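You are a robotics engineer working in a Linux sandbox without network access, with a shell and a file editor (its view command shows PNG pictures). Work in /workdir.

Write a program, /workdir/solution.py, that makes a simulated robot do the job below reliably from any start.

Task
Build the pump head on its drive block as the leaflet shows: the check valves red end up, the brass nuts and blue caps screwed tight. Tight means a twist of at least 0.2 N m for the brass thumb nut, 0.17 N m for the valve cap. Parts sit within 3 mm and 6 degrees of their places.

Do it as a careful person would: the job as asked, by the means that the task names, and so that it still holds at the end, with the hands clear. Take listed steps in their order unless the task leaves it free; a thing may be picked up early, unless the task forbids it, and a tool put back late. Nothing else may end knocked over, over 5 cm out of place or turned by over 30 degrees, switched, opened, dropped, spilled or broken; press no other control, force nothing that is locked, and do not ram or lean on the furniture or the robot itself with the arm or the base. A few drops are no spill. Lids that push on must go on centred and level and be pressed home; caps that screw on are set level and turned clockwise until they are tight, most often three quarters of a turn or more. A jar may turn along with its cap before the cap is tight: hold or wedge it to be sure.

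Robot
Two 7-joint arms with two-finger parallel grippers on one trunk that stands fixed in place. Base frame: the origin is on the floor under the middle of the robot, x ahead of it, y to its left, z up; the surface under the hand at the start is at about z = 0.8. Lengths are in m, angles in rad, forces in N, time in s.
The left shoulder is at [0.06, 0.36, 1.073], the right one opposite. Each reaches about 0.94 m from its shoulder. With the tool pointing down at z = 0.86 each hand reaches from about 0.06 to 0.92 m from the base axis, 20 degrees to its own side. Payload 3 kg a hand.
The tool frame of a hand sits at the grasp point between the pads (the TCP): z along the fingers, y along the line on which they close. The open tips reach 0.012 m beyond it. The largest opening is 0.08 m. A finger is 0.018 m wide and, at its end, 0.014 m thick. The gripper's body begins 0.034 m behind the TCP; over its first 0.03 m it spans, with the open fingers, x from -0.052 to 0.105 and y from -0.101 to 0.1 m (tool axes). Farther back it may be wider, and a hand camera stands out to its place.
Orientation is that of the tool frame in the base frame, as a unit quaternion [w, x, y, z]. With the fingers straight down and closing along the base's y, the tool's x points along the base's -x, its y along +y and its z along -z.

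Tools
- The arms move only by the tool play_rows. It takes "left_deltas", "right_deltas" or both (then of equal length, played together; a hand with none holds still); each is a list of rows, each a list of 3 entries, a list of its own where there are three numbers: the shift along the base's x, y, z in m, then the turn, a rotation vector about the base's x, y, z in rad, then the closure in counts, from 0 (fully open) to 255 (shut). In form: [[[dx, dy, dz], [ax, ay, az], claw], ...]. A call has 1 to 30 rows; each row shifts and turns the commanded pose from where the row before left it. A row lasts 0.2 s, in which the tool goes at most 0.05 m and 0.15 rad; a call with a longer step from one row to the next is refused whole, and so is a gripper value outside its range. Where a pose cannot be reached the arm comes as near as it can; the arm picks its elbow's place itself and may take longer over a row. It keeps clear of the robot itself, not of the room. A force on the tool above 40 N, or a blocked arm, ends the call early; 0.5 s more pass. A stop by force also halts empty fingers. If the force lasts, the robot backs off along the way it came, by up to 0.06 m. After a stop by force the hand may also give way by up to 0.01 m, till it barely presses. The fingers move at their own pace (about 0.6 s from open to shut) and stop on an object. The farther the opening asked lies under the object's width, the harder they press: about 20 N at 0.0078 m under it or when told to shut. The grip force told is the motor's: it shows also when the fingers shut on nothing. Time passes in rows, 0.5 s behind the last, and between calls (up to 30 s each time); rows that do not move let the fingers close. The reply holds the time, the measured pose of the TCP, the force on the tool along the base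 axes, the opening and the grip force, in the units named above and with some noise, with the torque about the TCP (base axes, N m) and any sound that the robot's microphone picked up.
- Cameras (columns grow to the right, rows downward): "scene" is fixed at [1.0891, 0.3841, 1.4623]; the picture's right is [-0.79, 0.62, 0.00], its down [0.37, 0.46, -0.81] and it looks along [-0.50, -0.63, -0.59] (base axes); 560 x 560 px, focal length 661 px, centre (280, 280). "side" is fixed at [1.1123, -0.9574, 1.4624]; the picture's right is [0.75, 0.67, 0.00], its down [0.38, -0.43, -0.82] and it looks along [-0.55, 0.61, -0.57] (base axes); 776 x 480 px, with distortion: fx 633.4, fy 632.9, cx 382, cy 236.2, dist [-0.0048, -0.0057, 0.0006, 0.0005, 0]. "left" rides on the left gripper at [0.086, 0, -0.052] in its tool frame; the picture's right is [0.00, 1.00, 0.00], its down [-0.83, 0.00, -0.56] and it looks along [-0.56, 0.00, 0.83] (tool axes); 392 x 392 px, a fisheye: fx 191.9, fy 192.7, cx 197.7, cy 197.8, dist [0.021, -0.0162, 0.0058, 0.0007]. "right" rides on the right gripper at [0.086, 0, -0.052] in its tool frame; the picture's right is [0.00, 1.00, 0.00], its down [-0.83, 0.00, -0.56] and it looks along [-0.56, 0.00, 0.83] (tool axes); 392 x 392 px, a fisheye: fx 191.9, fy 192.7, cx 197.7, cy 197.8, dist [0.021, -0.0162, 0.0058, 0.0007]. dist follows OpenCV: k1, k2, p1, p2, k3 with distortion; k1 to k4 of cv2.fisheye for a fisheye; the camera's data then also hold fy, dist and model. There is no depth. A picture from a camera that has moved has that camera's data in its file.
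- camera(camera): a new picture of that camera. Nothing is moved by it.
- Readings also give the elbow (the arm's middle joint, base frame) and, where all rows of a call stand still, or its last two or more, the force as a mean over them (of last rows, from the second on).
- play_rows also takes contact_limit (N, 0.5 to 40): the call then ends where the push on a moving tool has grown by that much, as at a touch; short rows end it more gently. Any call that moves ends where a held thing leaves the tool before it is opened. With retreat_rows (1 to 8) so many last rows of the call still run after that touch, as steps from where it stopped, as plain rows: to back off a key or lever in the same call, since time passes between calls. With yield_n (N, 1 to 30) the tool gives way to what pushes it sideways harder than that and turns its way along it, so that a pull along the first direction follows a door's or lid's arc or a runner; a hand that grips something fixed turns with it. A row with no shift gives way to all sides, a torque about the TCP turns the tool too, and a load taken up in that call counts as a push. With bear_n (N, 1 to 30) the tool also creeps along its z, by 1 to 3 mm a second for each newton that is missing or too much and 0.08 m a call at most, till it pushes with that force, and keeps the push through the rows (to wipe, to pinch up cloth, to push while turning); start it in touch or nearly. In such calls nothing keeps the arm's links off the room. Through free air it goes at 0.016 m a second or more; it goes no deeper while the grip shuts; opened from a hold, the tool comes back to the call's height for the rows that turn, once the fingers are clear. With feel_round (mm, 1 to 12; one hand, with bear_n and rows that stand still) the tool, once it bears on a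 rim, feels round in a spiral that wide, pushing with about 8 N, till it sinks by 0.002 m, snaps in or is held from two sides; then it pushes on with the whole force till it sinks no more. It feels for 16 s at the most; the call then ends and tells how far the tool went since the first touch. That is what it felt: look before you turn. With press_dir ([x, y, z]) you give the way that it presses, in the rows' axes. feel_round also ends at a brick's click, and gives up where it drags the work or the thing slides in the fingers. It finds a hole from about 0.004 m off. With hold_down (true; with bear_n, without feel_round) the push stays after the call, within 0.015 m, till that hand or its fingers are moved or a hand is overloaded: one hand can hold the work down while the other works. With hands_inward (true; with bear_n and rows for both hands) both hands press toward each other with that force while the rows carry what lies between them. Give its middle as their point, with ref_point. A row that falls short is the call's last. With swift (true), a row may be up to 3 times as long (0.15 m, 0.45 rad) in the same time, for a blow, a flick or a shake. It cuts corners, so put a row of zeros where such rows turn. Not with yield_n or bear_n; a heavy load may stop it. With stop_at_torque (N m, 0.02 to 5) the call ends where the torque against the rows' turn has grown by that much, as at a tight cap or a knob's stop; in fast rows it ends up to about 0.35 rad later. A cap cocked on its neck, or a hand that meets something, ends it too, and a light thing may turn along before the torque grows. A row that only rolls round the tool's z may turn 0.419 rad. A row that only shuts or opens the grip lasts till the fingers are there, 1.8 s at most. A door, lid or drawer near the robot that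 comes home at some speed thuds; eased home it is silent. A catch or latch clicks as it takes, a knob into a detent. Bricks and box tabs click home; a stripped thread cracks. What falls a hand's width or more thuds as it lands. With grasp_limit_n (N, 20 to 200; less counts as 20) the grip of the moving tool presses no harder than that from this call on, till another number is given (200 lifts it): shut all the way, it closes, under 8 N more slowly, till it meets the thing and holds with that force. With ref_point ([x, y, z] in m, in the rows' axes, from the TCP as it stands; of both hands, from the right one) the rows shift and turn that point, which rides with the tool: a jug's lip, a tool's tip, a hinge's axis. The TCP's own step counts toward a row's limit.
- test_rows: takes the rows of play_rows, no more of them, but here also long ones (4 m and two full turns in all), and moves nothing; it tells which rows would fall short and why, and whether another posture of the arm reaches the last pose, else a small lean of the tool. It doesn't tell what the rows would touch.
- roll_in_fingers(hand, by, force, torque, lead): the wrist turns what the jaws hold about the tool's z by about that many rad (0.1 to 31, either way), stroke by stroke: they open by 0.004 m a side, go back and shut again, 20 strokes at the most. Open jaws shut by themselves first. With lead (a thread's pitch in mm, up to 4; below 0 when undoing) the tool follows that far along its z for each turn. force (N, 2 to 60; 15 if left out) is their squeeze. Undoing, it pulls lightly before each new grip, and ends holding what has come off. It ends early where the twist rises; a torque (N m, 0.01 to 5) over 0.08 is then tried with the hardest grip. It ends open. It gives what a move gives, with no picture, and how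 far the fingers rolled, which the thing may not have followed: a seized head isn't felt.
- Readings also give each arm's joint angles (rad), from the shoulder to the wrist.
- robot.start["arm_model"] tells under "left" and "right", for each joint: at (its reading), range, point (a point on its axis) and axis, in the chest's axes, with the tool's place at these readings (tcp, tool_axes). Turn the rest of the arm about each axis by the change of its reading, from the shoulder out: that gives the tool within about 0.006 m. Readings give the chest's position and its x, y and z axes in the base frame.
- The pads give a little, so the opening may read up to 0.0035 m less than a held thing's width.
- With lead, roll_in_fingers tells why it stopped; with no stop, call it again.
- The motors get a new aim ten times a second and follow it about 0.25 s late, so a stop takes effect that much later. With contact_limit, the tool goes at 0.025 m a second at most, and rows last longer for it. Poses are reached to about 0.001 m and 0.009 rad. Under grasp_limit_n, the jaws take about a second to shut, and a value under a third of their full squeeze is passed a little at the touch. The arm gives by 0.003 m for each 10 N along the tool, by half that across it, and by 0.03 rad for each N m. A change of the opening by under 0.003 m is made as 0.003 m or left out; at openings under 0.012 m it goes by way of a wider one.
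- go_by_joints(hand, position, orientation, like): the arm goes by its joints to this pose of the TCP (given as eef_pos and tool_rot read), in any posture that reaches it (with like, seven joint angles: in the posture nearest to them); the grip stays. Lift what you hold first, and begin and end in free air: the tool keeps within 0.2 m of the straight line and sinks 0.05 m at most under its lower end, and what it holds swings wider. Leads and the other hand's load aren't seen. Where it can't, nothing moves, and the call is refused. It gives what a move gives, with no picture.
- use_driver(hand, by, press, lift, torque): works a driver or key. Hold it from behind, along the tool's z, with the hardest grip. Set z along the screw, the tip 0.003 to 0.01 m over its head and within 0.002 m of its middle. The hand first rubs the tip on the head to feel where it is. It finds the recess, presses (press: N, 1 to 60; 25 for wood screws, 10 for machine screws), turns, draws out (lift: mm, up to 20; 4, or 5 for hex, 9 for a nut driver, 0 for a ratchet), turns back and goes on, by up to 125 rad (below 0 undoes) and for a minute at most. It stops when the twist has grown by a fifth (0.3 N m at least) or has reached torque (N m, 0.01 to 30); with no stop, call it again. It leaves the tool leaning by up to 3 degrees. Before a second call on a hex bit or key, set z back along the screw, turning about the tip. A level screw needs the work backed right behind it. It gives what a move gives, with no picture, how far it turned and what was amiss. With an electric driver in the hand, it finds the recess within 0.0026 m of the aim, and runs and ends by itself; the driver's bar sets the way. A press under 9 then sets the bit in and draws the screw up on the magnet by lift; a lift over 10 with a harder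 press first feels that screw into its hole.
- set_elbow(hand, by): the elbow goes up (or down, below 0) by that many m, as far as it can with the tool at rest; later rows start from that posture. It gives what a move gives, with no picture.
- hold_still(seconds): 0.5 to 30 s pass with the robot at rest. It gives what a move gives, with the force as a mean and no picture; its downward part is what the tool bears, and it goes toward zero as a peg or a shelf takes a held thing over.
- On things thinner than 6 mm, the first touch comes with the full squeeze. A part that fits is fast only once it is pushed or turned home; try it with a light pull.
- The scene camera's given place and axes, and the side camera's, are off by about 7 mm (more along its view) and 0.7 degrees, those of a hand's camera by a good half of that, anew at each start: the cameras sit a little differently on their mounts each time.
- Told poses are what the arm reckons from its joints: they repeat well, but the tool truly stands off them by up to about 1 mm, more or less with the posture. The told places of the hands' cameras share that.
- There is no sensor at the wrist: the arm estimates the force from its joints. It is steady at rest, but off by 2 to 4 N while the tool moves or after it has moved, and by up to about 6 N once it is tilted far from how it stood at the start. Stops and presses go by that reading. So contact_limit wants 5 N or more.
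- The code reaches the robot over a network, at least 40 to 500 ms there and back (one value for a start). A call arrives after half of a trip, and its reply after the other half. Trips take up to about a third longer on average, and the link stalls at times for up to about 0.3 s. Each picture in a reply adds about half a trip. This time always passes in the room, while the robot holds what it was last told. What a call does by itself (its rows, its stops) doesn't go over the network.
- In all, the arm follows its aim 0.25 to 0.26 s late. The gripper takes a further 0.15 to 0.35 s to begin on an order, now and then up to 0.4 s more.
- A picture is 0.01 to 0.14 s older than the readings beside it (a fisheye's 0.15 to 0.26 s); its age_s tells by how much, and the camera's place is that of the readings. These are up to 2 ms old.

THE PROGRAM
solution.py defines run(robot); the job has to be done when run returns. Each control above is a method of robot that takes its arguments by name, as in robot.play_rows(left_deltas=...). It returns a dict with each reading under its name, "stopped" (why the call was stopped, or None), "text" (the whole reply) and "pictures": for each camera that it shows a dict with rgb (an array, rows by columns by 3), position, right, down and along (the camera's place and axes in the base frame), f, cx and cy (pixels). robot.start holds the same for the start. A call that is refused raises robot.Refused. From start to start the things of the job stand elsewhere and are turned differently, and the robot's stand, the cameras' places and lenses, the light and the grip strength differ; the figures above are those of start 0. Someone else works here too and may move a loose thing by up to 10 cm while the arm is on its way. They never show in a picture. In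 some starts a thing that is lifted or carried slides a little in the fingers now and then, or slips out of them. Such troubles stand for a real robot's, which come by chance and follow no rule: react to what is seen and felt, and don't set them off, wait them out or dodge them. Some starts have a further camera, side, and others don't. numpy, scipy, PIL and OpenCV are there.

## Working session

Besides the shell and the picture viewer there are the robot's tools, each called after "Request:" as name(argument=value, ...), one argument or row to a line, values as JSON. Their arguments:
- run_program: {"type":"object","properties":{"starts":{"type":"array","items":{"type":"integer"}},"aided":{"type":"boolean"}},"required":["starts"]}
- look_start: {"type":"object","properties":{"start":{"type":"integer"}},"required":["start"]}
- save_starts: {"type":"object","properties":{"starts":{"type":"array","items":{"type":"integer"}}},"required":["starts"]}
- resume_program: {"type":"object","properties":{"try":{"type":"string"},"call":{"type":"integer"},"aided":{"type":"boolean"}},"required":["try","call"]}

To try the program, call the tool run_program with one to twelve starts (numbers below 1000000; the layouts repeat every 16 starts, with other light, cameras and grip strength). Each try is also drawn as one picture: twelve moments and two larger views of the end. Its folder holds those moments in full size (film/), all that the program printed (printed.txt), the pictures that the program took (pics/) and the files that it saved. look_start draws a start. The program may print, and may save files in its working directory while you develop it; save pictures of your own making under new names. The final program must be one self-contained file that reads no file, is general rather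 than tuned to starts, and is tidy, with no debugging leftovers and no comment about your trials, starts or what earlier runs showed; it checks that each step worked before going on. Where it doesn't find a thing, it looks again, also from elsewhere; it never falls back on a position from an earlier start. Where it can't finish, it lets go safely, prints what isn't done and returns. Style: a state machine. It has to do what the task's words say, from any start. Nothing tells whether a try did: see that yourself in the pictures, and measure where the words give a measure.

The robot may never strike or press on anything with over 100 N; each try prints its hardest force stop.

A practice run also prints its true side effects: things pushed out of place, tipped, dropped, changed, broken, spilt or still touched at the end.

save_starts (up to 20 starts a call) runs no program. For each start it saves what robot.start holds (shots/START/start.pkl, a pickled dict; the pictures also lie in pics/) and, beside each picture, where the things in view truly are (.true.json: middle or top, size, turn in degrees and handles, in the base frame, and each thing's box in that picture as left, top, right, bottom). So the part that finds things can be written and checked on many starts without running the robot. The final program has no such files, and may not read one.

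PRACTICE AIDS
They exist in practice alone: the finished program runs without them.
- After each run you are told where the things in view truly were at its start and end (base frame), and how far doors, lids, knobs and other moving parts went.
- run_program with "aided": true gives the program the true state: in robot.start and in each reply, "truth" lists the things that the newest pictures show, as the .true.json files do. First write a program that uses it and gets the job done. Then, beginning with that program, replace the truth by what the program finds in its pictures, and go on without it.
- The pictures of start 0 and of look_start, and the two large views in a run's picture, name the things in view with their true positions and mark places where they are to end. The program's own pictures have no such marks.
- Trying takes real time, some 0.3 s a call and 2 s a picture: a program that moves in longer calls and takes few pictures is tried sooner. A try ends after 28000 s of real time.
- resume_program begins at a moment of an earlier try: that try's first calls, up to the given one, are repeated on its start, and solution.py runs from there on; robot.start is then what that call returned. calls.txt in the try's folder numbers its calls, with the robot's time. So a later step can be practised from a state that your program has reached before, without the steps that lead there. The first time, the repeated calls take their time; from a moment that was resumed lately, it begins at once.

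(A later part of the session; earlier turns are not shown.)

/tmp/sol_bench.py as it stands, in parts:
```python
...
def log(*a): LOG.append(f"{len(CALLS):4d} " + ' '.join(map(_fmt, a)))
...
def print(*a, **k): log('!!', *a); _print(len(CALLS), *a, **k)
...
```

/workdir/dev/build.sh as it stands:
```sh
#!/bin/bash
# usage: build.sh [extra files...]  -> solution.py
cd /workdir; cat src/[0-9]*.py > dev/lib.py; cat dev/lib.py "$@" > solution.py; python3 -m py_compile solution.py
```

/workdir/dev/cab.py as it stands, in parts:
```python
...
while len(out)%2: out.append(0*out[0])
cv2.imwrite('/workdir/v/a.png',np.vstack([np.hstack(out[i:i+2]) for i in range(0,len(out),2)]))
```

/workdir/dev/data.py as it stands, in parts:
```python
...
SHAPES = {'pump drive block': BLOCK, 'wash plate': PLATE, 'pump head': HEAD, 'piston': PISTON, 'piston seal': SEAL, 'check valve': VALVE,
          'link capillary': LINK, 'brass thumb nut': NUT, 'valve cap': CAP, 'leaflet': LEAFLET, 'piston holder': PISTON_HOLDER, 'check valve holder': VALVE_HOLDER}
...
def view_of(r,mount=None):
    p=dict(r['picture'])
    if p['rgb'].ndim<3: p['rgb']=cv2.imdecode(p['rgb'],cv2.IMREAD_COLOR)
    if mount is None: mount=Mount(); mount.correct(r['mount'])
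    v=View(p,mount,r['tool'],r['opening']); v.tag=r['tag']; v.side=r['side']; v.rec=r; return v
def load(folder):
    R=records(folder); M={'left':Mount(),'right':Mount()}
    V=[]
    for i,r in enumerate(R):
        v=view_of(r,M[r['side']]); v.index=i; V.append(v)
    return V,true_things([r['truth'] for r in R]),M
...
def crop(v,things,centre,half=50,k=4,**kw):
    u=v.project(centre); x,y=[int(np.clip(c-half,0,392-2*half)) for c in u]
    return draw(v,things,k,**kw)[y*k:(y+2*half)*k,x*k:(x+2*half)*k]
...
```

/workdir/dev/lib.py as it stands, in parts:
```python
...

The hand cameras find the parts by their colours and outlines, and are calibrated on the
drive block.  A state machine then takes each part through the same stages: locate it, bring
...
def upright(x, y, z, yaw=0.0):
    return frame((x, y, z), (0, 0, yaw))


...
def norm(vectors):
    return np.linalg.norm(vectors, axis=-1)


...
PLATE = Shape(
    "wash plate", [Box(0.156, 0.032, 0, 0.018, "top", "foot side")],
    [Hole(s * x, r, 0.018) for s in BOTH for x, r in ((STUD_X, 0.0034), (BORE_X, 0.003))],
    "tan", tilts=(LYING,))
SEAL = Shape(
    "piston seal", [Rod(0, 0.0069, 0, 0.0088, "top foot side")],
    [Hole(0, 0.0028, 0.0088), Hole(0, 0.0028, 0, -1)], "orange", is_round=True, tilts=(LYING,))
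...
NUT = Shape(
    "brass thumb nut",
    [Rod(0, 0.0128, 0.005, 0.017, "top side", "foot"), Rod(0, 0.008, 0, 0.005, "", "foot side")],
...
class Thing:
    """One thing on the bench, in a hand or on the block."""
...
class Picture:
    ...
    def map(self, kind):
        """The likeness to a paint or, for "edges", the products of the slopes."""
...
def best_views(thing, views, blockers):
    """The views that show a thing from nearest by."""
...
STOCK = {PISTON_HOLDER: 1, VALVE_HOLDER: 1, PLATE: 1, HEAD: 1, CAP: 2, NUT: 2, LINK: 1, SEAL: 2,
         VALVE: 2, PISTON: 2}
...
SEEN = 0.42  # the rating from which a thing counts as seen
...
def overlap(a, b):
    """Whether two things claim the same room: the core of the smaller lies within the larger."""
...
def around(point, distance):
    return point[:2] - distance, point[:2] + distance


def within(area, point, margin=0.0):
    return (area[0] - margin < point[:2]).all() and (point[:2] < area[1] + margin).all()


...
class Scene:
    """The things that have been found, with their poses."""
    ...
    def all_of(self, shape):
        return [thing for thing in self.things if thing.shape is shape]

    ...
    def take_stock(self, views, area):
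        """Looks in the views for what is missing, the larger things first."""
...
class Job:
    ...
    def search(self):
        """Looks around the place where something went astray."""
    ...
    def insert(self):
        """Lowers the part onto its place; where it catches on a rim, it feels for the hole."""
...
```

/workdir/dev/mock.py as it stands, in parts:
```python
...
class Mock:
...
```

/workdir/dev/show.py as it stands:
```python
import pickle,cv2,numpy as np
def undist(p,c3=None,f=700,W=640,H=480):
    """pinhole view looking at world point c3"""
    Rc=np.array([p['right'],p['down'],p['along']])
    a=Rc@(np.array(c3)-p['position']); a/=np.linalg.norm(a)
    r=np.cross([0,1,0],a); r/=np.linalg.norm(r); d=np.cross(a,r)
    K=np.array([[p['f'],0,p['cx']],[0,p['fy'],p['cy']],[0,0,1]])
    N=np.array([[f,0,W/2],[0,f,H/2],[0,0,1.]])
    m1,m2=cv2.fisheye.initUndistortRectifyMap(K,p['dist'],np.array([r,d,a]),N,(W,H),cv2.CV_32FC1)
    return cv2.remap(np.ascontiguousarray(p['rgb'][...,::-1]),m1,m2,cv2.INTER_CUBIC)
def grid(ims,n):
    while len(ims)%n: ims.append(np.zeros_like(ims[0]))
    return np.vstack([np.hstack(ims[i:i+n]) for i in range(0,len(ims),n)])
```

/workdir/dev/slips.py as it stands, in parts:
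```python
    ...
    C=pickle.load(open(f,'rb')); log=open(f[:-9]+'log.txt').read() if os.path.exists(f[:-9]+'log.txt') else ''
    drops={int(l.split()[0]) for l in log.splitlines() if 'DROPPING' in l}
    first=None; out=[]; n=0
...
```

```bash
cd /workdir && cat > dev/lg.py <<'E'
"""compact log: lg.py RUN [a b] [-v]"""
import sys,re
v='-v' in sys.argv; A=[a for a in sys.argv[1:] if a!='-v']
L=open(f'/workdir/runs/{A[0]}/log.txt').read().splitlines(); a,b=(int(A[1]),int(A[2])) if len(A)>1 else (0,99999)
state=''
for l in L:
    w=l.split()
    if len(w)<2 or not w[0].isdigit(): continue
    if w[1].isupper(): state=w[1]
    if not a<=int(w[0])<=b: continue
    if w[1]=='measure' and state in('SEARCH','SWEEP') and not v: continue
    if w[1] in('hold','slide','between','over','stroke','sector','offset','felt','twisted','calibrate','leaflet') and not v: continue
    if len(A)==1 and w[1]!='!!' and w[1]!='DROPPING': continue
    l=re.sub(r'(\.\d\d\d)\d+',r'\1',l); l=re.sub(r'\s+',' ',l).replace('[ ','[').replace(' ]',']').replace('0.','.')
    for n in('brass thumb ','check ','valve c','link ','piston s','pump ','wash ','drive '): l=l.replace(n,{'valve c':'c','piston s':'s'}.get(n,''))
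    if w[1]=='stock': l=re.sub(r'(\[(?:\.\d+\[[^\]]*\] ){3})(?:\.\d+\[[^\]]*\] ?)*',r'\1',l)
    print(l.strip()[:170])
E
for s in 35 38 40; do echo "=== $s"; python3 dev/lg.py 028_start$s | cut -c1-110; done
```

```text
=== 35
99 DROPPING piston@[.594 -.057 .907]/81.4 [.594 -.057 .944 -1.723 -. .]
99 !! carry: the piston has left the fingers
158 !! set_down: the piston has left the fingers
205 !! VERDICT piston ok 255s tries 4 <true [-.4 -.8 -.] z.8 yaw61 tilt0>
222 DROPPING piston@[.587 .012 .870]/81.2 [.588 .012 .907 -1.723 -. .]
222 !! carry: the piston has left the fingers
275 !! VERDICT piston ok 130s tries 2 <true [-.2 -.6 -.] z.8 yaw-22 tilt0>
340 DROPPING plate@[.805 -.324 .928]/105.9 [.789 -.329 .942 -1.289 -. .924]
340 !! carry: the plate has left the fingers
368 !! VERDICT plate ok 73s tries 3 <true [-.1 .2 .] z.8 yaw74 tilt180>
405 DROPPING seal@[.706 -.278 .931]/-132.7 [.710 -.291 .936 1.853 1.218 .]
405 !! carry: the seal has left the fingers
434 !! VERDICT seal ok 66s tries 2
447 !! pick: the head has left the fingers
485 DROPPING head@[.622 -.411 .885]/82.9 [.639 -.413 .898 -1.695 -. -.970]
485 !! carry: the head has left the fingers
536 !! the head is not where it was
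562 !! VERDICT head ok 177s tries 4
578 DROPPING nut@[.590 -.161 .882]/11.4 [.578 -.164 .892 .200 .923 .]
578 !! carry: the nut has left the fingers
631 !! the nut is not where it was
658 !! VERDICT nut ok 180s tries 3
674 DROPPING valve@[.763 -.058 .922]/-.1 [.763 -.059 .949 -1.832 -. .]
674 !! carry: the valve has left the fingers
730 !! pick: the valve is not between the fingers
754 !! pick: the valve is not between the fingers
824 !! VERDICT valve ok 295s tries 6
851 !! carry: the cap has left the fingers
891 !! carry: the cap has left the fingers
949 !! the cap is not where it was
1007 !! the cap is not where it was
1065 !! the cap is not where it was
1123 !! the cap is not where it was
1177 !! the cap is not where it was
1246 !! the cap is not where it was
1302 !! the cap is not where it was
1357 !! the cap is not where it was
1415 !! the cap is not where it was
1425 !! VERDICT cap FAILED 1409s tries 12
1466 DROPPING capillary@[.670 .114 .928]/57.3 [.659 .098 .945 -.559 -. .882]
1466 !! carry: the capillary has left the fingers
1519 !! VERDICT capillary ok 124s tries 3
1541 !! all parts are fitted
=== 38
101 DROPPING piston@[.772 -.025 .859]/9.3 [.772 -.023 .896 1.835 -.2 .]
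101 !! carry: the piston has left the fingers
175 !! VERDICT piston ok 162s tries 3 <true [-.8 -.1 -.] z.8 yaw-158 tilt0>
218 DROPPING piston@[.646 -.123 .887]/9.2 [.646 -.123 .924 1.574 -. .]
218 !! carry: the piston has left the fingers
269 !! VERDICT piston ok 102s tries 3 <true [-1.3 .5 -.] z.8 yaw-104 tilt0>
288 DROPPING plate@[.757 .421 .915]/-16.4 [.762 .407 .932 .343 -. .742]
288 !! carry: the plate has left the fingers
316 !! VERDICT plate ok 47s tries 1 <true [-.3 -.6 .] z.8 yaw-156 tilt0>
334 DROPPING seal@[.648 -.020 .905]/-58.8 [.641 -.024 .916 .538 .701 .]
334 !! carry: the seal has left the fingers
402 !! the seal is not where it was
432 !! VERDICT seal ok 181s tries 4
449 DROPPING head@[.603 .296 .920]/13.2 [.617 .308 .933 2.272 -. .960]
449 !! carry: the head has left the fingers
461 !! no head is known
519 !! set_down: the head has left the fingers
547 !! VERDICT head ok 176s tries 5
555 !! the nut is not where it was
601 DROPPING nut@[.529 .092 .906]/-56.8 [.521 .084 .919 .772 .737 .]
601 !! carry: the nut has left the fingers
627 !! VERDICT nut ok 48s tries 2
643 DROPPING valve@[.673 .118 .891]/-.0 [.673 .118 .917 1.832 -. .]
643 !! carry: the valve has left the fingers
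713 !! VERDICT valve ok 124s tries 3
729 DROPPING cap@[.552 .032 .899]/173.2 [.552 .054 .909 -1.564 1.088 .]
729 !! carry: the cap has left the fingers
782 !! VERDICT cap ok 100s tries 2
800 DROPPING capillary@[.579 -.064 .933]/-55.5 [.568 -.048 .946 -2.534 -. .975]
800 !! carry: the capillary has left the fingers
812 !! no capillary is known
846 !! no capillary is known
879 !! no capillary is known
917 !! no capillary is known
958 !! VERDICT capillary FAILED 349s tries 13
960 !! all parts are fitted
=== 40
98 DROPPING piston@[.586 -.076 .889]/92.8 [.587 -.076 .926 -1.783 -. .]
98 !! carry: the piston has left the fingers
149 !! VERDICT piston ok 101s tries 2 <true [-.6 -. -.] z.8 yaw1 tilt0>
166 !! pick: the piston is not in the fingers
187 DROPPING piston@[.518 .026 .882]/92.8 [.518 .026 .919 -1.522 -. .]
187 !! carry: the piston has left the fingers
229 !! set_down: the piston has left the fingers
253 !! the piston is not where it was
262 !! no piston is known
342 !! VERDICT piston ok 346s tries 9 <true [-. .3 -.] z.8 yaw43 tilt0>
358 DROPPING plate@[.624 -.389 .898]/-175.6 [.622 -.374 .915 -3.064 -. .700]
358 !! carry: the plate has left the fingers
387 !! VERDICT plate ok 54s tries 1 <true [-. -.1 .] z.8 yaw17 tilt0>
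404 DROPPING seal@[.590 -.051 .905]/3.9 [.591 -.039 .911 -1.630 1.060 -.]
404 !! carry: the seal has left the fingers
455 !! VERDICT seal ok 95s tries 2 <true [-.2 -.5 -.4] z.8 yaw28 tilt0>
472 !! carry: the head has left the fingers
531 !! the head is not where it was
586 !! the head is not where it was
639 !! the head is not where it was
695 !! the head is not where it was
751 !! the head is not where it was
804 !! the head is not where it was
862 !! the head is not where it was
918 !! the head is not where it was
956 !! the head has slid in the fingers
976 !! the head is not where it was
1032 !! the head is not where it was
1079 !! the head has slid in the fingers
1098 !! the head is not where it was
1108 !! VERDICT head FAILED 1070s tries 13 <true [-. -.5 -18.] z.85 yaw52 tilt0>
1126 DROPPING nut@[.728 -.079 .924]/37.5 [.720 -.067 .931 -1.026 1.145 .]
1126 !! carry: the nut has left the fingers
1138 !! no nut is known
1210 !! VERDICT nut ok 160s tries 5 <true [-.4 -.8 -.5] z.8 yaw-18 tilt0>
1224 !! pick: the valve is not between the fingers
1253 DROPPING valve@[.682 .123 .870]/.0 [.681 .123 .896 -2.618 -.2 .]
1253 !! carry: the valve has left the fingers
1305 !! VERDICT valve ok 105s tries 3 <true [-.4 -.5 .] z.8 yaw-40 tilt0>
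1333 DROPPING cap@[.627 -.135 .927]/162.6 [.631 -.155 .943 1.827 .898 .]
1333 !! carry: the cap has left the fingers
1409 !! VERDICT cap ok 143s tries 3 <true [.3 -.2 -.] z.8 yaw-102 tilt0>
1450 DROPPING capillary@[.650 .028 .935]/116.3 [.641 .046 .949 -2.675 -. .916]
1450 !! carry: the capillary has left the fingers
1480 !! the capillary is not where it was
1497 !! the capillary is not where it was
1513 !! the capillary is not where it was
1529 !! the capillary is not where it was
1545 !! the capillary is not where it was
1561 !! the capillary is not where it was
1577 !! the capillary is not where it was
1594 !! the capillary is not where it was
1610 !! the capillary is not where it was
1626 !! the capillary is not where it was
1636 !! VERDICT capillary FAILED 265s tries 12 <true [.7 .4 -7.5] z.798 yaw-98 tilt90>
1638 !! all parts are fitted
```

```bash
cd /workdir && python3 dev/lg.py 028_start35 825 1070; echo ======; python3 dev/lg.py 028_start40 1450 1515; echo =====;  python3 dev/lg.py 028_start40 1208 1226 -v
```

```text
834 stock cap [.71[.74 -.244] .57[.74 -.244] .38[.742 -.243] ]
834 PLAN t1859 cap@[.777 -.104 .8]/.0
834 APPROACH t1859 cap@[.777 -.104 .8]/.0 right [.777 -.104 .824 4.189 . .] spot None
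840 measure cap [-.3 .4 .3] merit .74 [#286 #287 #288]
840 PICK t1870 cap@[.777 -.104 .8]/.0
851 !! carry: the cap has left the fingers
851 RECOVER t1891 cap@[.700 -.118 .943]/-151.9
852 SEARCH t1893 cap@[.700 -.118 .943]/-151.9
863 stock cap [.65[.699 -.054] .65[.699 -.054] .44[.7 -.05] ]
863 EXAMINE t1911 cap@[.699 -.054 .8]/.0
874 stock cap [.66[.7 -.054] .65[.7 -.054] .40[.701 -.054] ]
874 PLAN t1945 cap@[.699 -.054 .8]/.0
874 APPROACH t1945 cap@[.699 -.054 .8]/.0 right [.7 -.054 .824 4.451 . .] spot None
880 measure cap [.2 .2 .2] merit .71 [#300 #301 #302]
880 PICK t1956 cap@[.699 -.054 .8]/.0
889 CARRY t1968 cap@[.699 -.054 .825]/.2
891 !! carry: the cap has left the fingers
891 RECOVER t1975 cap@[.655 -.146 .941]/-12.3
892 SEARCH t1977 cap@[.655 -.146 .941]/-12.3
903 stock cap [.67[.69 -.151] .66[.69 -.151] .41[.693 -.152] ]
903 EXAMINE t1993 cap@[.690 -.150 .841]/-.0
912 stock cap [.65[.69 -.151] .64[.69 -.151] .37[.69 -.149] ]
912 PLAN t2023 cap@[.741 -.244 .8]/.0
912 APPROACH t2023 cap@[.69 -.150 .815]/.0 right [.69 -.151 .839 3.404 . .] spot None
918 measure cap [.2 .1 .2] merit .68 [#315 #316 #317]
918 PICK t2034 cap@[.690 -.150 .815]/.0
929 CARRY t2049 cap@[.690 -.150 .839]/.1
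935 measure block [-.2 . -.1] merit .65 [#320 #321 #322]
935 INSERT t2060 cap@[.661 -.217 .942]/47.9
939 insert .108 1.800
939 LET_GO t2066 cap@[.660 -.216 .908]/47.9
941 INSPECT t2069 cap@[.661 -.216 .908]/47.8
949 measure block [-.2 -.2 .1] merit .64 [#324 #325 #326]
949 seated .087 [.000 -.001 -.000] [#324 #325 #326]
949 !! the cap is not where it was
949 SEARCH t2080 cap@[.661 -.217 .908]/47.8
959 stock cap [.67[.66 -.217] .63[.66 -.217] .40[.658 -.218] ]
959 EXAMINE t2098 cap@[.660 -.216 .85]/.0
969 stock cap [.64[.66 -.217] .64[.66 -.217] .41[.659 -.217] ]
969 PLAN t2130 cap@[.740 -.244 .8]/.0
969 APPROACH t2130 cap@[.660 -.216 .85]/.0 right [.66 -.217 .874 4.189 . .] spot None
976 measure cap [.2 . -.3] merit .68 [#336 #337 #338]
976 PICK t2141 cap@[.660 -.216 .85]/.0
987 CARRY t2156 cap@[.660 -.217 .874]/.1
993 measure block [.1 .2 -.] merit .65 [#341 #342 #343]
993 INSERT t2166 cap@[.660 -.217 .942]/2.7
997 insert .108 .900
997 LET_GO t2173 cap@[.661 -.217 .908]/2.7
999 INSPECT t2176 cap@[.661 -.216 .908]/2.8
1007 measure block [-.2 -.2 .2] merit .65 [#345 #346 #347]
1007 seated .114 [.001 -.001 -.004] [#345 #346 #347]
1007 !! the cap is not where it was
1007 SEARCH t2187 cap@[.661 -.216 .908]/2.8
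1017 stock cap [.67[.661 -.216] .64[.661 -.216] .36[.663 -.216] ]
1017 EXAMINE t2204 cap@[.660 -.215 .85]/.0
1027 stock cap [.65[.66 -.216] .64[.66 -.216] .43[.659 -.216] ]
1027 PLAN t2236 cap@[.740 -.244 .8]/.0
1027 APPROACH t2236 cap@[.660 -.215 .85]/.0 right [.66 -.216 .874 4.189 . .] spot None
1033 measure cap [.1 .1 -.4] merit .68 [#357 #358 #359]
1033 PICK t2245 cap@[.660 -.215 .85]/.0
1042 CARRY t2257 cap@[.660 -.215 .874]/.1
1048 measure block [.1 .1 -.] merit .65 [#362 #363 #364]
1048 INSERT t2267 cap@[.660 -.216 .942]/2.9
1055 insert .108 .000
1055 LET_GO t2277 cap@[.661 -.216 .908]/2.5
1057 INSPECT t2280 cap@[.661 -.216 .908]/2.8
1065 measure block [-.3 -.2 .] merit .64 [#366 #367 #368]
1065 seated .120 [.000 -.002 -.002] [#366 #367 #368]
1065 !! the cap is not where it was
1065 SEARCH t2291 cap@[.661 -.217 .908]/2.8
======
1450 DROPPING capillary@[.650 .028 .935]/116.3 [.641 .046 .949 -2.675 -. .916]
1450 !! carry: the capillary has left the fingers
1450 RECOVER t2474 capillary@[.650 .028 .935]/116.3
1451 SEARCH t2476 capillary@[.650 .028 .935]/116.3
1462 stock capillary [.51[.635 .051] .39[.65 .048] .37[.562 -.256] ] <true [-6.1 4.6 -135.9] z.798 yaw-98 tilt90>
1462 EXAMINE t2492 capillary@[.658 .047 .821]/-97.4
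1473 stock capillary [.46[.635 .051] .36[.65 .048] .33[.646 -.] ] <true [.8 -1.6 -7.5] z.798 yaw-98 tilt90>
1473 PLAN t2523 capillary@[.658 .047 .821]/-98.0
1473 APPROACH t2523 capillary@[.658 .047 .821]/-98.0 right [.633 .051 .832 3.002 -.48 .] spot (array([.82, -.24, .8]), .0, array([.81, -.24, .83, .38, 1.06, .]))
1480 measure capillary [.6 -.4 .1] merit .36 [#524 #525 #526] <true [.2 -1.1 -7.6] z.798 yaw-98 tilt90>
1480 !! the capillary is not where it was
1480 SEARCH t2538 capillary@[.658 .047 .821]/-98.0
1490 PLAN t2549 capillary@[.659 .046 .821]/-97.9
1490 APPROACH t2549 capillary@[.659 .046 .821]/-97.9 right [.634 .05 .832 3.004 -.48 .] spot (array([.82, -.24, .8]), .0, array([.81, -.24, .83, .39, 1.06, .]))
1497 measure capillary [.1 .5 -1.4] merit .37 [#532 #533 #534] <true [.1 -.4 -6.1] z.798 yaw-98 tilt90>
1497 !! the capillary is not where it was
1497 SEARCH t2559 capillary@[.659 .046 .821]/-97.9
1507 PLAN t2571 capillary@[.658 .047 .821]/-97.0
1507 APPROACH t2571 capillary@[.658 .047 .821]/-97.0 right [.633 .051 .832 3.019 -.48 .] spot (array([.82, -.24, .8]), .0, array([.81, -.24, .83, .4 , 1.06, .]))
1513 measure capillary [1. -.4 -1.1] merit .37 [#540 #541 #542] <true [.2 -.8 -6.4] z.798 yaw-98 tilt90>
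1513 !! the capillary is not where it was
1513 SEARCH t2580 capillary@[.658 .047 .821]/-97.0
=====
1210 measure nut [-1.6 -2.2 -.5] merit .79 [#440 #441 #442] <true [-.4 -.8 -.] z.8 yaw-18 tilt0>
1210 !! VERDICT nut ok 160s tries 5 <true [-.4 -.8 -.5] z.8 yaw-18 tilt0>
1210 PLAN t2040 valve@[.459 .141 .8]/-.0
1210 APPROACH t2040 valve@[.690 .146 .8]/-.0 right [.69 .145 .826 3.927 -.2 .] spot None
1216 measure valve [-.2 -.1 -.4] merit .80 [#443 #444 #445] <true [-.4 -.3 .4] z.8 yaw-27 tilt0>
1216 PICK t2051 valve@[.690 .146 .8]/-.0
1224 between sup .13 #446 <true [-.4 -.3 .] z.8 yaw-27 tilt0>
1224 !! pick: the valve is not between the fingers
1224 RECOVER t2060 valve@[.690 .146 .8]/-.0
1225 SEARCH t2062 valve@[.690 .146 .8]/-.0
```

```bash
cd /workdir && for s in 42 43 45 46 47; do echo "=== $s"; python3 dev/lg.py 028_start$s | grep -v 'DROPPING\|carry: the .* has left' | cut -c1-100 | awk '{k=$0; sub(/^[0-9]+ /,"",k); if(k!=p) print; p=k}'; done
```

```text
=== 42
118 !! the piston is not where it was
207 !! no piston is known
274 !! VERDICT piston FAILED 387s tries 12 <true [7.9 -49. -.] z.806 yaw98 tilt0>
361 !! VERDICT piston ok 136s tries 3 <true [-.6 .4 -.] z.8 yaw112 tilt0>
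406 !! VERDICT plate ok 64s tries 1 <true [.2 .6 .] z.8 yaw173 tilt180>
455 !! VERDICT seal ok 71s tries 1 <true [-.2 -.2 -.4] z.8 yaw103 tilt180>
526 !! the head is not where it was
555 !! VERDICT head ok 158s tries 3 <true [-.2 -.1 -.] z.8 yaw-132 tilt0>
644 !! pick: the nut is not between the fingers
990 !! set_down: the valve has left the fingers
1061 !! VERDICT valve ok 241s tries 5 <true [-.5 -.5 .] z.8 yaw179 tilt0>
1160 !! VERDICT cap ok 144s tries 3 <true [-. .6 -.] z.8 yaw-97 tilt180>
1243 !! set_down: the capillary has left the fingers
1293 !! VERDICT capillary ok 195s tries 4 <true [-.2 -.1 -.4] z.8 yaw124 tilt0>
1295 !! all parts are fitted
=== 43
135 !! pick: the piston is not between the fingers
194 !! VERDICT piston ok 189s tries 4 <true [.8 -1.2 -.] z.8 yaw-9 tilt0>
263 !! VERDICT piston ok 122s tries 2 <true [.5 -.6 -.] z.8 yaw133 tilt0>
270 !! the plate is not where it was
320 !! no plate is known
367 !! the plate is not where it was
377 !! no plate is known
436 !! sweep: the right arm did not get through (stopped in row 6 (right hand): the arm was blocked 
437 !! recover: the right arm did not get through (stopped in row 4 (right hand): the arm was blocke
438 !! recover: the right arm did not get through (stopped in row 3 (right hand): the arm was blocke
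441 !! recover: the right arm did not get through (out of reach)
453 !! VERDICT plate FAILED 325s tries 17 <true [2.9 -2.3 4.] z.807 yaw-117 tilt20>
515 !! drag: no hand can get at the seal
628 !! VERDICT seal FAILED 448s tries 12 <true [.2 -.2 -.4] z.8 yaw103 tilt180>
669 !! the head is not where it was
679 !! no head is known
831 !! VERDICT head FAILED 451s tries 14 <true [.4 2.5 4.] z.8 yaw18 tilt79>
863 !! no nut is known
1009 !! VERDICT nut FAILED 389s tries 13 <true [14. 18.3 -99.5] z.8 yaw105 tilt0>
1070 !! pick: the valve is not between the fingers
1110 !! the valve is not where it was
1157 !! VERDICT valve ok 264s tries 5 <true [.2 -1.2 .] z.8 yaw-155 tilt0>
1253 !! VERDICT cap ok 153s tries 3 <true [.7 -.5 -.] z.8 yaw-14 tilt0>
1349 !! the capillary is not where it was
1418 !! VERDICT capillary ok 272s tries 6 <true [.4 -.3 -.4] z.8 yaw-136 tilt0>
1421 !! return_leaflet: the right arm did not get through (stopped in row 3 (right hand): the force 
1497 !! return_leaflet: the right arm did not get through (stopped in row 4 (right hand): the force 
1539 !! return_leaflet: the right arm did not get through (stopped in row 5 (right hand): the force 
1810 !! all parts are fitted
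=== 45
132 !! the piston is not where it was
171 !! set_down: the piston has left the fingers
245 !! VERDICT piston ok 294s tries 5 <true [.4 .7 -.] z.8 yaw41 tilt0>
321 !! pick: the piston has left the fingers
376 !! VERDICT piston ok 230s tries 4 <true [-.7 -.6 -.] z.8 yaw-62 tilt0>
421 !! VERDICT plate ok 55s tries 1 <true [.2 .5 .] z.8 yaw5 tilt0>
466 !! VERDICT seal ok 58s tries 1 <true [-.3 -.1 -.4] z.8 yaw-145 tilt180>
534 !! the head is not where it was
582 !! VERDICT head ok 169s tries 4 <true [-.8 -.1 -.] z.8 yaw101 tilt0>
648 !! VERDICT nut ok 87s tries 2 <true [-.2 .2 -.5] z.8 yaw-44 tilt0>
700 !! pick: something is in the way of the valve
807 !! VERDICT valve ok 249s tries 6 <true [.1 -.1 .] z.8 yaw143 tilt0>
899 !! the cap is not where it was
976 !! VERDICT cap ok 245s tries 6 <true [-.5 -.2 -.] z.8 yaw132 tilt0>
1079 !! set_down: the right arm did not get through (stopped in row 16 (right hand): the arm was blo
1080 !! set_down: the right arm did not get through (stopped in row 2 (right hand): the arm was bloc
1092 !! the capillary is not where it was
1138 !! VERDICT capillary ok 222s tries 9 <true [-.9 -.4 -.4] z.8 yaw-73 tilt0>
1141 !! all parts are fitted
=== 46
166 !! VERDICT piston ok 145s tries 3 <true [.4 .4 -.] z.8 yaw-108 tilt0>
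209 !! VERDICT piston ok 64s tries 1 <true [. .4 -.] z.8 yaw89 tilt0>
265 !! the plate has slid in the fingers
278 !! VERDICT plate ok 107s tries 2 <true [.2 .1 .] z.8 yaw134 tilt180>
344 !! VERDICT seal ok 107s tries 2 <true [-. -.1 -.4] z.8 yaw47 tilt0>
387 !! VERDICT head ok 46s tries 1 <true [.6 .2 -.] z.8 yaw114 tilt0>
426 !! the nut is not where it was
437 !! no nut is known
591 !! VERDICT nut FAILED 414s tries 14 <true [-. .4 .2] z.8 yaw-108 tilt90>
685 !! set_down: the valve has left the fingers
819 !! VERDICT valve ok 374s tries 8 <true [.7 -.2 .] z.8 yaw-2 tilt0>
926 !! pick: the cap is not between the fingers
988 !! the cap is not where it was
1014 !! VERDICT cap ok 258s tries 7 <true [-.6 -.1 -.] z.8 yaw3 tilt0>
1062 !! the capillary is not where it was
1100 !! pick: the capillary is not between the fingers
1126 !! the capillary has slid in the fingers
1157 !! VERDICT capillary ok 210s tries 6 <true [.7 .2 -.4] z.8 yaw81 tilt1>
1180 !! all parts are fitted
=== 47
123 !! the piston is not where it was
174 !! no piston is known
279 !! VERDICT piston FAILED 386s tries 13 <true [1.1 -32. 12.2] z.806 yaw61 tilt0>
326 !! the piston is not where it was
421 !! VERDICT piston ok 239s tries 6 <true [. -.1 -.] z.8 yaw14 tilt0>
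467 !! VERDICT plate ok 62s tries 1 <true [-.7 -.5 .] z.8 yaw140 tilt0>
533 !! VERDICT seal ok 56s tries 2 <true [-.6 -.6 -.4] z.8 yaw-153 tilt0>
561 !! no head is known
636 !! the head is not where it was
661 !! VERDICT head ok 236s tries 6 <true [-.4 -.1 -.] z.8 yaw-20 tilt0>
750 !! the nut is not where it was
788 !! VERDICT nut ok 206s tries 5 <true [-.4 -.3 -.5] z.8 yaw-44 tilt0>
871 !! VERDICT valve ok 119s tries 3 <true [-.5 -.1 .] z.8 yaw43 tilt0>
954 !! VERDICT cap ok 92s tries 3 <true [-.6 -.1 -.] z.8 yaw60 tilt0>
954 !! no capillary is known
1088 !! VERDICT capillary FAILED 367s tries 12
1090 !! all parts are fitted
```

```bash
cd /workdir && cat dev/slips.py | head -40; cat dev/k4.py | head -40; grep -l "has left the fingers\|is not in the fingers" runs/*/log.txt | wc -l; ls runs | awk -F_ '{print $1}' | uniq -c | tr '\n' ' '; df -h /workdir | tail -1
```

```text
import sys,os; sys.path.insert(0,'/workdir/dev')
from data import *
for f in sorted(glob.glob('/workdir/runs/0*/calls.pkl')):
    if f.split('/')[-2][:3]<(sys.argv[1] if len(sys.argv)>1 else '022'): continue
    C=pickle.load(open(f,'rb')); log=open(f[:-9]+'log.txt').read() if os.path.exists(f[:-9]+'log.txt') else ''
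    drops={int(l.split()[0]) for l in log.splitlines() if 'DROPPING' in l}
    first=None; out=[]; n=0
    for i,c in enumerate(C):
        r=c['reply']; s=c['side']
        if s+'_grip_width' not in r: continue
        w=r[s+'_grip_width']; rows=c['args'].get(s+'_deltas'); claw=rows[-1][2] if rows else None
        if c['tag']=='pick' and claw==255 and first is None and w>.002: first=i; n+=1
        elif first is not None and claw is not None and claw<255: first=None
        elif first is not None and w<.002:
            if not any(abs(i+1-d)<=1 for d in drops):
                out.append(f"[{i} pick#{n} {c['tag']} w{C[first]['reply'][s+'_grip_width']*1e3:.0f} +{i-first}c {r['time_s']-C[first]['reply']['time_s']:.0f}s d{(c['pose'][:3,3]-C[first]['pose'][:3,3]).round(2)}]")
            first=None
    if out: print(f.split('/')[-2],n,*out)
import sys; sys.path.insert(0,'/workdir/dev')
from data import *
from mock import Mock
np.set_printoptions(precision=2,suppress=True)
m=Mock(0); arms={s:Arm(m,s,dict(m.start)) for s in('left','right')}
rows=[]
for f in sorted(glob.glob('/workdir/runs/02[4-8]_start*/calls.pkl')):
    C=pickle.load(open(f,'rb'))
    for i,c in enumerate(C[:-1]):
        s=c['side']; r=c['reply']
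        if c['control']!='play_rows' or s+'_elbow' not in r or c['tag'] not in('set_down','pick','drag'): continue
        if 'contact_limit' not in C[i+1]['args'] and not r['stopped'] or 'contact_limit' in c['args']: continue
        if abs(stance_of(c['pose'])[4])<.6: continue
        a=arms[s]; w,e,st,ang=a.posture(c['pose']); q=r[s+'_joint angles']; E=np.array(r[s+'_elbow']); ax=c['pose'][:3,2]
        hub=c['pose'][:3,3]-WRIST_BACK*ax; fore=unit(w-e-ELBOW_SET*unit(UP-unit(w-a.shoulder)[2]*unit(w-a.shoulder))); n=unit(np.cross(UP,w-a.shoulder)); dn=np.cross(n,fore)
        bend=math.acos(fore@ax); q5=math.atan2(ax@n,ax@dn)
        rows.append((abs(q5),bend,e[2]-E[2],q[4],q[5],stance_of(c['pose'])[4],f[14:25],i,c['tag'],s,(r['stopped'] or '')[32:70]))
for r in sorted(rows): print('q5 %.2f bend %.2f | sag %.2f real q5 %.2f q6 %.2f | lean %.2f'%r[:6],*r[6:])
16
      1 002       1 003       1 004       1 005       4 006       2 007       7 008       1 009       1 010       1 011       1 012       1 013       1 014       1 015       1 016       1 017       1 018       1 019       1 020       1 021       3 022       3 023      12 024       4 025      12 026       3 027      12 028 /dev/vda        252G  5.9G   76G   8% /
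```

```bash
cd /workdir && export OMP_NUM_THREADS=1; timeout 250 python3 dev/slips.py 022 | cut -c1-330
```

```text
024_start7 2 [134 pick#2 carry w13 +3c 4s d[ 0.04 -0.03  0.07]]
024_start9 2 [103 pick#1 carry w13 +3c 5s d[ 0.   -0.    0.13]]
025_start2 13 [103 pick#1 carry w13 +3c 4s d[0.   0.   0.12]]
026_start11 8 [171 pick#3 carry w32 +3c 5s d[-0.03  0.01  0.07]]
026_start12 5 [97 pick#1 carry w13 +3c 4s d[ 0.03 -0.04  0.07]] [199 pick#4 set_down w32 +3c 4s d[-0.06 -0.01  0.05]]
026_start13 18 [96 pick#1 carry w13 +3c 4s d[ 0.07 -0.12  0.11]] [353 pick#8 carry w25 +3c 4s d[0.09 0.14 0.13]]
028_start35 34 [158 pick#3 recover w12 +3c 10s d[0.06 0.25 0.11]] [447 pick#11 recover w32 +1c 4s d[ 0.   -0.    0.08]] [851 pick#20 recover w22 +3c 10s d[-0.08 -0.03  0.19]] [891 pick#21 recover w22 +5c 10s d[-0.04 -0.09  0.19]]
028_start37 19 [196 pick#4 recover w32 +1c 3s d[-0.    0.    0.08]]
028_start38 19 [519 pick#12 recover w16 +3c 6s d[0.08 0.08 0.12]]
028_start40 30 [229 pick#5 recover w13 +3c 7s d[ 0.12 -0.18  0.14]] [472 pick#10 recover w32 +3c 5s d[-0.    0.    0.11]]
028_start42 24 [570 pick#9 recover w25 +3c 6s d[-0.01 -0.02  0.14]] [609 pick#10 recover w25 +3c 6s d[0.11 0.13 0.16]] [990 pick#15 recover w9 +3c 8s d[ 0.11 -0.34  0.14]] [1243 pick#23 recover w11 +4c 14s d[-0.11  0.28  0.2 ]]
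028_start45 27 [171 pick#2 recover w4 +3c 5s d[-0.   -0.    0.16]] [321 pick#7 recover w12 +1c 3s d[ 0.   -0.    0.08]]
028_start46 25 [685 pick#14 recover w9 +3c 5s d[-0.    0.01  0.11]] [752 pick#16 recover w9 +4c 14s d[ 0.14 -0.53  0.17]]
```

```bash
cd /workdir && export OMP_NUM_THREADS=1; cat dev/mock.py | head -70; python3 - <<'E'
import sys; sys.path.insert(0,'dev')
from mock import Mock
for n in range(16):
    T=Mock(n).start['truth']
    L=[t for t in T if t['name']=='leaflet']; B=[t for t in T if 'block' in t['name']][0]
    ys=[t['centre'][1] for t in T if t['name']!='leaflet']
    print(n,[(round(l['centre'][0],2),round(l['centre'][1],2),round(l['yaw'])) for l in L],'block',[round(x,2) for x in B['centre'][:2]],'y',round(min(ys),2),round(max(ys),2))
E
```

```text
"""kinematic stand-in for the robot, to catch plain bugs before a real run"""
import pickle, json, glob, numpy as np, sys
from scipy.spatial.transform import Rotation as Rot
class Mock:
    class Refused(Exception): pass
    def __init__(s,n):
        s.start=pickle.load(open(f'/workdir/shots/{n}/start.pkl','rb'))
        s.start['truth']=[t for f in glob.glob(f'/workdir/shots/{n}/pics/*.true.json') for t in json.load(open(f))['things']]
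        s.r={k:v for k,v in s.start.items() if k not in('pictures','arm_model','truth')}; s.calls=0; s.job=None
    def play_rows(s,**k):
        s.calls+=1
        if s.calls>2200: raise TimeoutError
        for h in('left','right'):
            rows=k.get(h+'_deltas')
            if not rows: continue
            assert 1<=len(rows)<=30; json.dumps(k)
            p=np.array(s.r[h+'_eef_pos']); R=Rot.from_quat(np.roll(s.r[h+'_tool_rot'],-1))
            for d,a,c in rows:
                assert np.linalg.norm(d)<=.05 and (np.linalg.norm(a)<=.15 or np.linalg.norm(a)<=.41 and np.linalg.norm(a[:2])<.02),(d,a)
                p=p+d; R=Rot.from_rotvec(a)*R
            s.r[h+'_eef_pos']=p.tolist(); s.r[h+'_tool_rot']=np.roll(R.as_quat(),1).tolist(); s.r[h+'_grip_width']=.08*(1-c/255); s.r['time_s']+=.2*len(rows)+.7
            j=s.job(); s.r[h+'_gripper_force']=0
            if c==255 and j.part and j.grasp and j.steps: s.r[h+'_grip_width']=j.grasp.width; s.r[h+'_gripper_force']=20
            s.r[h+'_force']=[0,0,40 if sys._getframe(4).f_code.co_name=='press' else 0]
            if s.r[h+'_force'][2]: s.r[h+'_eef_pos'][2]-=.006
        return dict(s.r,pictures={},text='',stopped='the torque' if 'stop_at_torque' in k else None)
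    def set_elbow(s,**k): return dict(s.r,pictures={},text='')
    def roll_in_fingers(s,**k): return dict(s.r,pictures={},text='')
    def test_rows(s,**k): return dict(text='every row is in reach')
    def hold_still(s,**k): return dict(s.r,pictures={},text='')
    def camera(s,camera):
        s.calls+=1; p=dict(s.start['pictures'][camera]); p['rgb']=p['rgb']*0
        R0=Rot.from_quat(np.roll(s.start[camera+'_tool_rot'],-1)); R=Rot.from_quat(np.roll(s.r[camera+'_tool_rot'],-1))*R0.inv()
        p['position']=R.apply(np.subtract(p['position'],s.start[camera+'_eef_pos']))+s.r[camera+'_eef_pos']
        for k in('right','down','along'): p[k]=R.apply(p[k])
        return dict(pictures={camera:p},stopped=None,text='',truth=s.start['truth'])
if __name__=='__main__':
    import runpy,time,os
    os.makedirs('/tmp/mock',exist_ok=True); os.chdir('/tmp/mock')
    g=runpy.run_path('/workdir/solution.py')
    for n in map(int,sys.argv[1:]):
        m=Mock(n); t=time.time(); g['run'](m); print(n,'calls',m.calls,'sim',round(m.r['time_s']),'cpu',round(time.time()-t,1),len(g['REC'])); g['REC'].clear()
0 [(0.4, -0.58, 86), (0.4, -0.58, 86), (0.4, -0.58, 86), (0.4, -0.58, 86)] block [0.62, -0.28] y -0.44 0.07
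1 [(0.43, -0.41, 89), (0.43, -0.41, 89), (0.43, -0.41, 89), (0.43, -0.41, 89)] block [0.67, -0.3] y -0.53 0.2
2 [(0.42, -0.48, 89), (0.42, -0.48, 89), (0.42, -0.48, 89), (0.42, -0.48, 89)] block [0.66, -0.31] y -0.62 0.13
3 [(0.43, -0.37, 90), (0.43, -0.37, 90), (0.43, -0.37, 90), (0.43, -0.37, 90)] block [0.65, -0.19] y -0.48 0.18
4 [(0.38, -0.51, 90), (0.38, -0.51, 90), (0.38, -0.51, 90), (0.38, -0.51, 90)] block [0.56, -0.26] y -0.56 0.11
5 [(0.43, -0.42, 94), (0.43, -0.42, 94), (0.43, -0.42, 94), (0.43, -0.42, 94)] block [0.67, -0.13] y -0.45 0.21
6 [] block [0.72, 0.13] y -0.27 0.41
7 [(0.44, -0.52, 90), (0.44, -0.52, 90), (0.44, -0.52, 90), (0.44, -0.52, 90)] block [0.73, -0.25] y -0.62 0.06
8 [(0.36, -0.4, 89), (0.36, -0.4, 89), (0.36, -0.4, 89), (0.36, -0.4, 89)] block [0.59, -0.17] y -0.49 0.23
9 [(0.43, -0.43, 90), (0.43, -0.43, 90), (0.43, -0.43, 90), (0.43, -0.43, 90)] block [0.71, -0.23] y -0.54 0.14
10 [(0.38, -0.42, 93), (0.38, -0.42, 93), (0.38, -0.42, 93), (0.38, -0.42, 93)] block [0.69, -0.2] y -0.48 0.03
11 [(0.42, -0.41, 89), (0.42, -0.41, 89), (0.42, -0.41, 89), (0.42, -0.41, 89)] block [0.54, -0.11] y -0.34 0.2
12 [(0.41, -0.41, 91), (0.41, -0.41, 91), (0.41, -0.41, 91), (0.41, -0.41, 91)] block [0.68, -0.17] y -0.5 0.11
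13 [(0.36, -0.32, 90), (0.36, -0.32, 90), (0.36, -0.32, 90), (0.36, -0.32, 90)] block [0.6, -0.09] y -0.38 0.27
14 [(0.42, -0.41, 90), (0.42, -0.41, 90), (0.42, -0.41, 90), (0.42, -0.41, 90)] block [0.68, -0.24] y -0.56 0.14
15 [(0.42, -0.48, 91), (0.42, -0.48, 91), (0.42, -0.48, 91), (0.42, -0.48, 91)] block [0.79, -0.38] y -0.59 0.1
```

```bash
cd /workdir && export OMP_NUM_THREADS=1; cat > dev/f7.py <<'E'
"""collects the search and examine moments of runs into dev/falls/*.pkl"""
import sys,os; sys.path.insert(0,'/workdir/dev')
from data import *
os.makedirs('/workdir/dev/falls',exist_ok=True)
BY={s.name:s for s in SHAPES.values()}
for f in sorted(g for p in sys.argv[1:] for g in glob.glob(f'/workdir/runs/{p}*/moments.pkl')):
    run=f.split('/')[-2]; S,_=pickle.load(open(f,'rb'))
    R=[r for g in sorted(glob.glob(f[:-11]+'rec*.pkl'),key=lambda g:int(g.split('rec')[-1][:-4])) for r in pickle.load(open(g,'rb'))]
    seen=set(); out=[]
    for s in S:
        if s['tag'] not in('search','examine') or not s['views']: continue
        V=[R[i] for i in s['views']]; known=[Thing(BY[n],p) for n,p,*_ in s['things']]
        for name in s['astray']:
            shape=BY[name]
            if sum(t.shape is shape for t in known)>=STOCK.get(shape,1): continue
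            T={tuple(np.round(t['centre'],2)):t for r in V for t in r['truth'] or [] if SHAPES.get(t['name']) is shape}
            T=[t for t in T.values() if within(s['area'],np.array(t['centre'])) and all(norm(k.middle-t['centre'])>.012 for k in known if k.shape is shape)]
            if not T: continue
            key=(s['tag'],name,tuple(np.round(T[0]['centre'],2)))
            if key in seen: continue
            seen.add(key)
            pickle.dump(dict(run=run,views=V,shape=name,truth=T,**{k:s[k] for k in('call','tag','area','things')}),open(f"/workdir/dev/falls/{run[:3]}_{run[9:]}_{s['call']:04d}_{s['tag'][0]}_{name.split()[-1]}.pkl",'wb'))
            if s['tag']=='search': out.append(f"{name.split()[-1]}:{T[0]['tilt']}/{(T[0]['foot_top_z'][0]-.8)*1e3:.0f}")
    print(run,*out,flush=True)
E
sed -i 's|R=\[r for f in sorted(glob.glob(folder+./rec\*.pkl.)) for r|R=[r for f in sorted(glob.glob(folder+"/rec*.pkl"),key=lambda g:(len(g),g)) for r|' dev/data.py; grep -n "def records" -A2 dev/data.py; timeout 500 python3 dev/f7.py 028; ls dev/falls | wc -l; python3 -c "
import pickle;d=pickle.load(open('/workdir/dev/falls/'+sorted(__import__('os').listdir('/workdir/dev/falls'))[0],'rb'));print(d['truth'])"
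```

```text
16:def records(folder):
17-    R=[r for f in sorted(glob.glob(folder+"/rec*.pkl"),key=lambda g:(len(g),g)) for r in pickle.load(open(f,'rb'))]
18-    return R
028_start32 piston:90/0 piston:90/-1
028_start33 piston:90/-3 nut:0/0 piston:90/-3 plate:90/0 plate:90/0 plate:90/0 plate:90/0 plate:90/0 plate:90/0 plate:90/0
028_start35 piston:90/-2 piston:90/-1 piston:90/-2 plate:180/0 cap:0/0
028_start36 piston:90/0
028_start37 piston:90/-1 plate:0/0 plate:0/0 piston:90/-3
028_start38 piston:90/-1 piston:90/0 plate:0/0 seal:90/-2
028_start40 piston:90/-3 piston:90/0 plate:0/0 seal:0/0 head:0/0 head:0/50 head:0/50 cap:0/0 valve:90/-1 cap:180/0 capillary:90/-2
028_start42 piston:73/-3 plate:180/0 cap:0/0 seal:180/0 head:90/0 head:0/0 nut:0/15 nut:180/0 valve:90/-1 valve:90/-2 cap:90/-4 capillary:90/0 capillary:90/0
028_start43 piston:90/-1 piston:90/-2 plate:0/0 plate:20/7 cap:0/0 seal:180/0 head:79/0 valve:90/-2 cap:12/-1 plate:10/0 valve:90/-1 valve:90/-2 capillary:90/0 plate:0/0 capillary:90/0 valve:90/-2
028_start45 piston:90/-1 piston:90/-2 piston:90/0 piston:90/-3 piston:90/-2 plate:0/0 seal:180/0 head:90/0 head:0/0 nut:0/0 valve:90/-1 cap:90/-1 cap:90/-5 cap:0/0 capillary:90/0 capillary:90/0
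028_start46 piston:90/-2 piston:0/0 plate:180/0 seal:0/0 head:0/0 nut:90/0 cap:0/0 valve:90/-1 valve:90/-2 valve:90/0 cap:90/-4 cap:0/0 capillary:70/-3
028_start47 piston:54/-2 piston:90/-2 plate:0/0 seal:0/0 piston:90/-2 head:90/0 capillary:59/-3 head:0/0 nut:180/0 valve:90/0 cap:90/0
207
[{'name': 'piston', 'centre': [0.631, -0.147, 0.807], 'size': [0.014, 0.014, 0.066], 'yaw': -146.0, 'tilt': 90, 'foot_top_z': [0.8, 0.814]}]
```

```bash
cd /workdir && export OMP_NUM_THREADS=1; dev/build.sh dev/rec.py; cat > dev/f8.py <<'E'
"""replays take_stock on dev/falls: f8.py [filters: all must match; a|b]  (env ALL=1 prints the good ones too)"""
import sys,os,time,re; sys.path.insert(0,'/workdir/dev')
from data import *
BY={s.name:s for s in SHAPES.values()}
def load_case(f):
    c=pickle.load(open(f,'rb')); shape=BY[c['shape']]; V=[view_of(x) for x in c['views']]
    sc=Scene(); sc.things=[Thing(BY[n],p) for n,p,*_ in c['things']]
    for t,(_,_,t.fitted,t.held,t.doubtful) in zip(sc.things,c['things']): pass
    sc.astray={shape}; sc.missing=lambda:[shape]
    return c,shape,V,sc
def is_good(c,t):
    sym=t.shape in(SEAL,PLATE)
    return any(norm(np.subtract(x['centre'],t.middle))<.005 and min(abs(math.degrees(t.tilt)-a) for a in([x['tilt'],180-x['tilt']] if sym else [x['tilt']]))<12 for x in c['truth'])
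def one(f):
    c,shape,V,sc=load_case(f); got=[]; lib.note=lambda k,*a: got.extend(a[1]) if k=='stock' else None
    known=sc.all_of(shape); t0=time.time(); sc.take_stock(V,c['area'])
    got=[g for g in got if not any(overlap(g.thing,k) for k in known)]
    d=lambda t:min(norm(np.subtract(x['centre'],t.middle)) for x in c['truth'])
    good=[g for g in got if is_good(c,g.thing)]; bad=[g for g in got if not is_good(c,g.thing)]
    g,b=(x[0].merit if x else 0 for x in(good,bad))
    fm=lambda f:f"{f.merit:.2f}/t{math.degrees(f.thing.tilt):.0f}/z{(f.thing.floor-.8)*1e3:.0f}/d{d(f.thing)*1e3:.0f}"
    ok=g>max(b,SEEN)
    return ok,f"{'ok ' if ok else 'BAD'} {os.path.basename(f)[:-4]} true t{c['truth'][0]['tilt']} {time.time()-t0:.0f}s good {' '.join(map(fm,good[:1]))} | bad {' '.join(map(fm,bad[:2]))}",g,b
if __name__=='__main__':
    from multiprocessing import Pool
    F=[f for f in sorted(glob.glob('/workdir/dev/falls/*.pkl')) if all(re.search(x,f) for x in sys.argv[1:])]; n=0
    with Pool(2) as P:
        for ok,line,g,b in P.imap(one,F):
            n+=ok
            if not ok or os.environ.get('ALL'): print(line,flush=True)
    print(n,'of',len(F))
E
time timeout 560 python3 dev/f8.py
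```

```text
BAD 028_37_0247_s_piston true t90 3s good 0.37/t90/z0/d1 | bad 0.36/t94/z4/d7 0.35/t90/z15/d115
BAD 028_40_1462_s_capillary true t90 5s good  | bad 0.52/t90/z15/d8 0.39/t90/z15/d16
BAD 028_40_1473_e_capillary true t90 2s good  | bad 0.46/t90/z15/d8 0.36/t90/z15/d16
BAD 028_42_0109_s_piston true t73 6s good 0.00/t67/z0/d3 | bad 0.42/t90/z15/d34 0.40/t97/z1/d184
BAD 028_43_0320_s_cap true t0 3s good 0.31/t0/z0/d1 | bad 0.26/t180/z0/d1 0.22/t90/z0/d4
BAD 028_43_0320_s_plate true t20 4s good  | bad 0.42/t0/z15/d6 0.29/t90/z15/d7
BAD 028_43_0367_e_cap true t0 1s good 0.24/t0/z0/d1 | bad 0.20/t180/z0/d1 0.15/t90/z0/d5
BAD 028_43_0367_e_plate true t20 1s good  | bad 0.31/t90/z15/d16 0.31/t0/z15/d10
BAD 028_43_0669_e_head true t79 2s good 0.40/t90/z0/d5 | bad 0.25/t90/z15/d228 0.25/t90/z20/d169
BAD 028_43_0863_s_cap true t12 1s good  | bad 0.27/t0/z0/d3 0.23/t90/z0/d10
BAD 028_43_0863_s_plate true t10 2s good  | bad 0.41/t0/z15/d10 0.35/t90/z0/d9
BAD 028_46_0426_e_nut true t90 2s good 0.37/t90/z0/d4 | bad 0.38/t47/z0/d4 0.38/t0/z0/d5
BAD 028_46_1046_s_capillary true t70 5s good  | bad 0.56/t90/z0/d5 0.46/t90/z0/d16
BAD 028_46_1056_e_capillary true t70 2s good  | bad 0.53/t90/z0/d5 0.46/t90/z0/d17
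BAD 028_47_0114_s_piston true t54 8s good  | bad 0.46/t0/z20/d223 0.36/t90/z15/d167
BAD 028_47_0143_e_piston true t54 4s good  | bad 0.36/t90/z15/d250 0.35/t110/z15/d247
BAD 028_47_0561_s_head true t90 3s good  | bad 0.38/t90/z18/d417 0.29/t90/z18/d387
BAD 028_47_0606_e_capillary true t59 2s good  | bad 0.37/t0/z0/d13 0.27/t0/z0/d26
BAD 028_47_0646_s_capillary true t59 4s good  | bad 0.39/t0/z0/d16 0.32/t90/z0/d51
188 of 207
real	4m59.940s
user	9m51.771s
sys	0m0.413s
```

```bash
cd /workdir && export OMP_NUM_THREADS=1; cat > dev/f9.py <<'E'
"""shows the two best views of fall cases, with the best find drawn"""
import sys; sys.path.insert(0,'/workdir/dev')
from f8 import *
ims=[]
for pat in sys.argv[1:]:
    f=[f for f in sorted(glob.glob('/workdir/dev/falls/*.pkl')) if re.search(pat,f)][0]
    c,shape,V,sc=load_case(f); p=np.array(c['truth'][0]['centre']); got=[]; lib.note=lambda k,*a: got.extend(a[1]) if k=='stock' else None
    T=Thing(shape,upright(*(p-shape.middle))); B=best_views(T,V,[])[:3]
    if os.environ.get('FIND'): sc.take_stock(V,around(p,.06))
    got=[g.thing for g in got if norm(g.thing.middle-p)<.04][:1]
    for v in B[:2]:
        half=int(np.clip(192*shape.radius*1.3/norm(v.eye-p),30,110)); im=cv2.resize(crop(v,got,p,half,4),(330,330),interpolation=cv2.INTER_AREA)
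        cv2.putText(im,os.path.basename(f)[4:-4],(3,14),0,.45,(0,255,255),1); ims.append(im)
while len(ims)%4: ims.append(ims[0]*0)
cv2.imwrite('/workdir/v/a.png',np.vstack([np.hstack(ims[i:i+4]) for i in range(0,len(ims),4)]))
E
timeout 300 python3 dev/f9.py 46_0426_e_nut 37_0247_s_p 47_0561_s_h 43_0669_e_h 47_0114_s_p 47_0606_e_cap 42_0118_e 43_0367_e_pl
```

```text
(no output)
```

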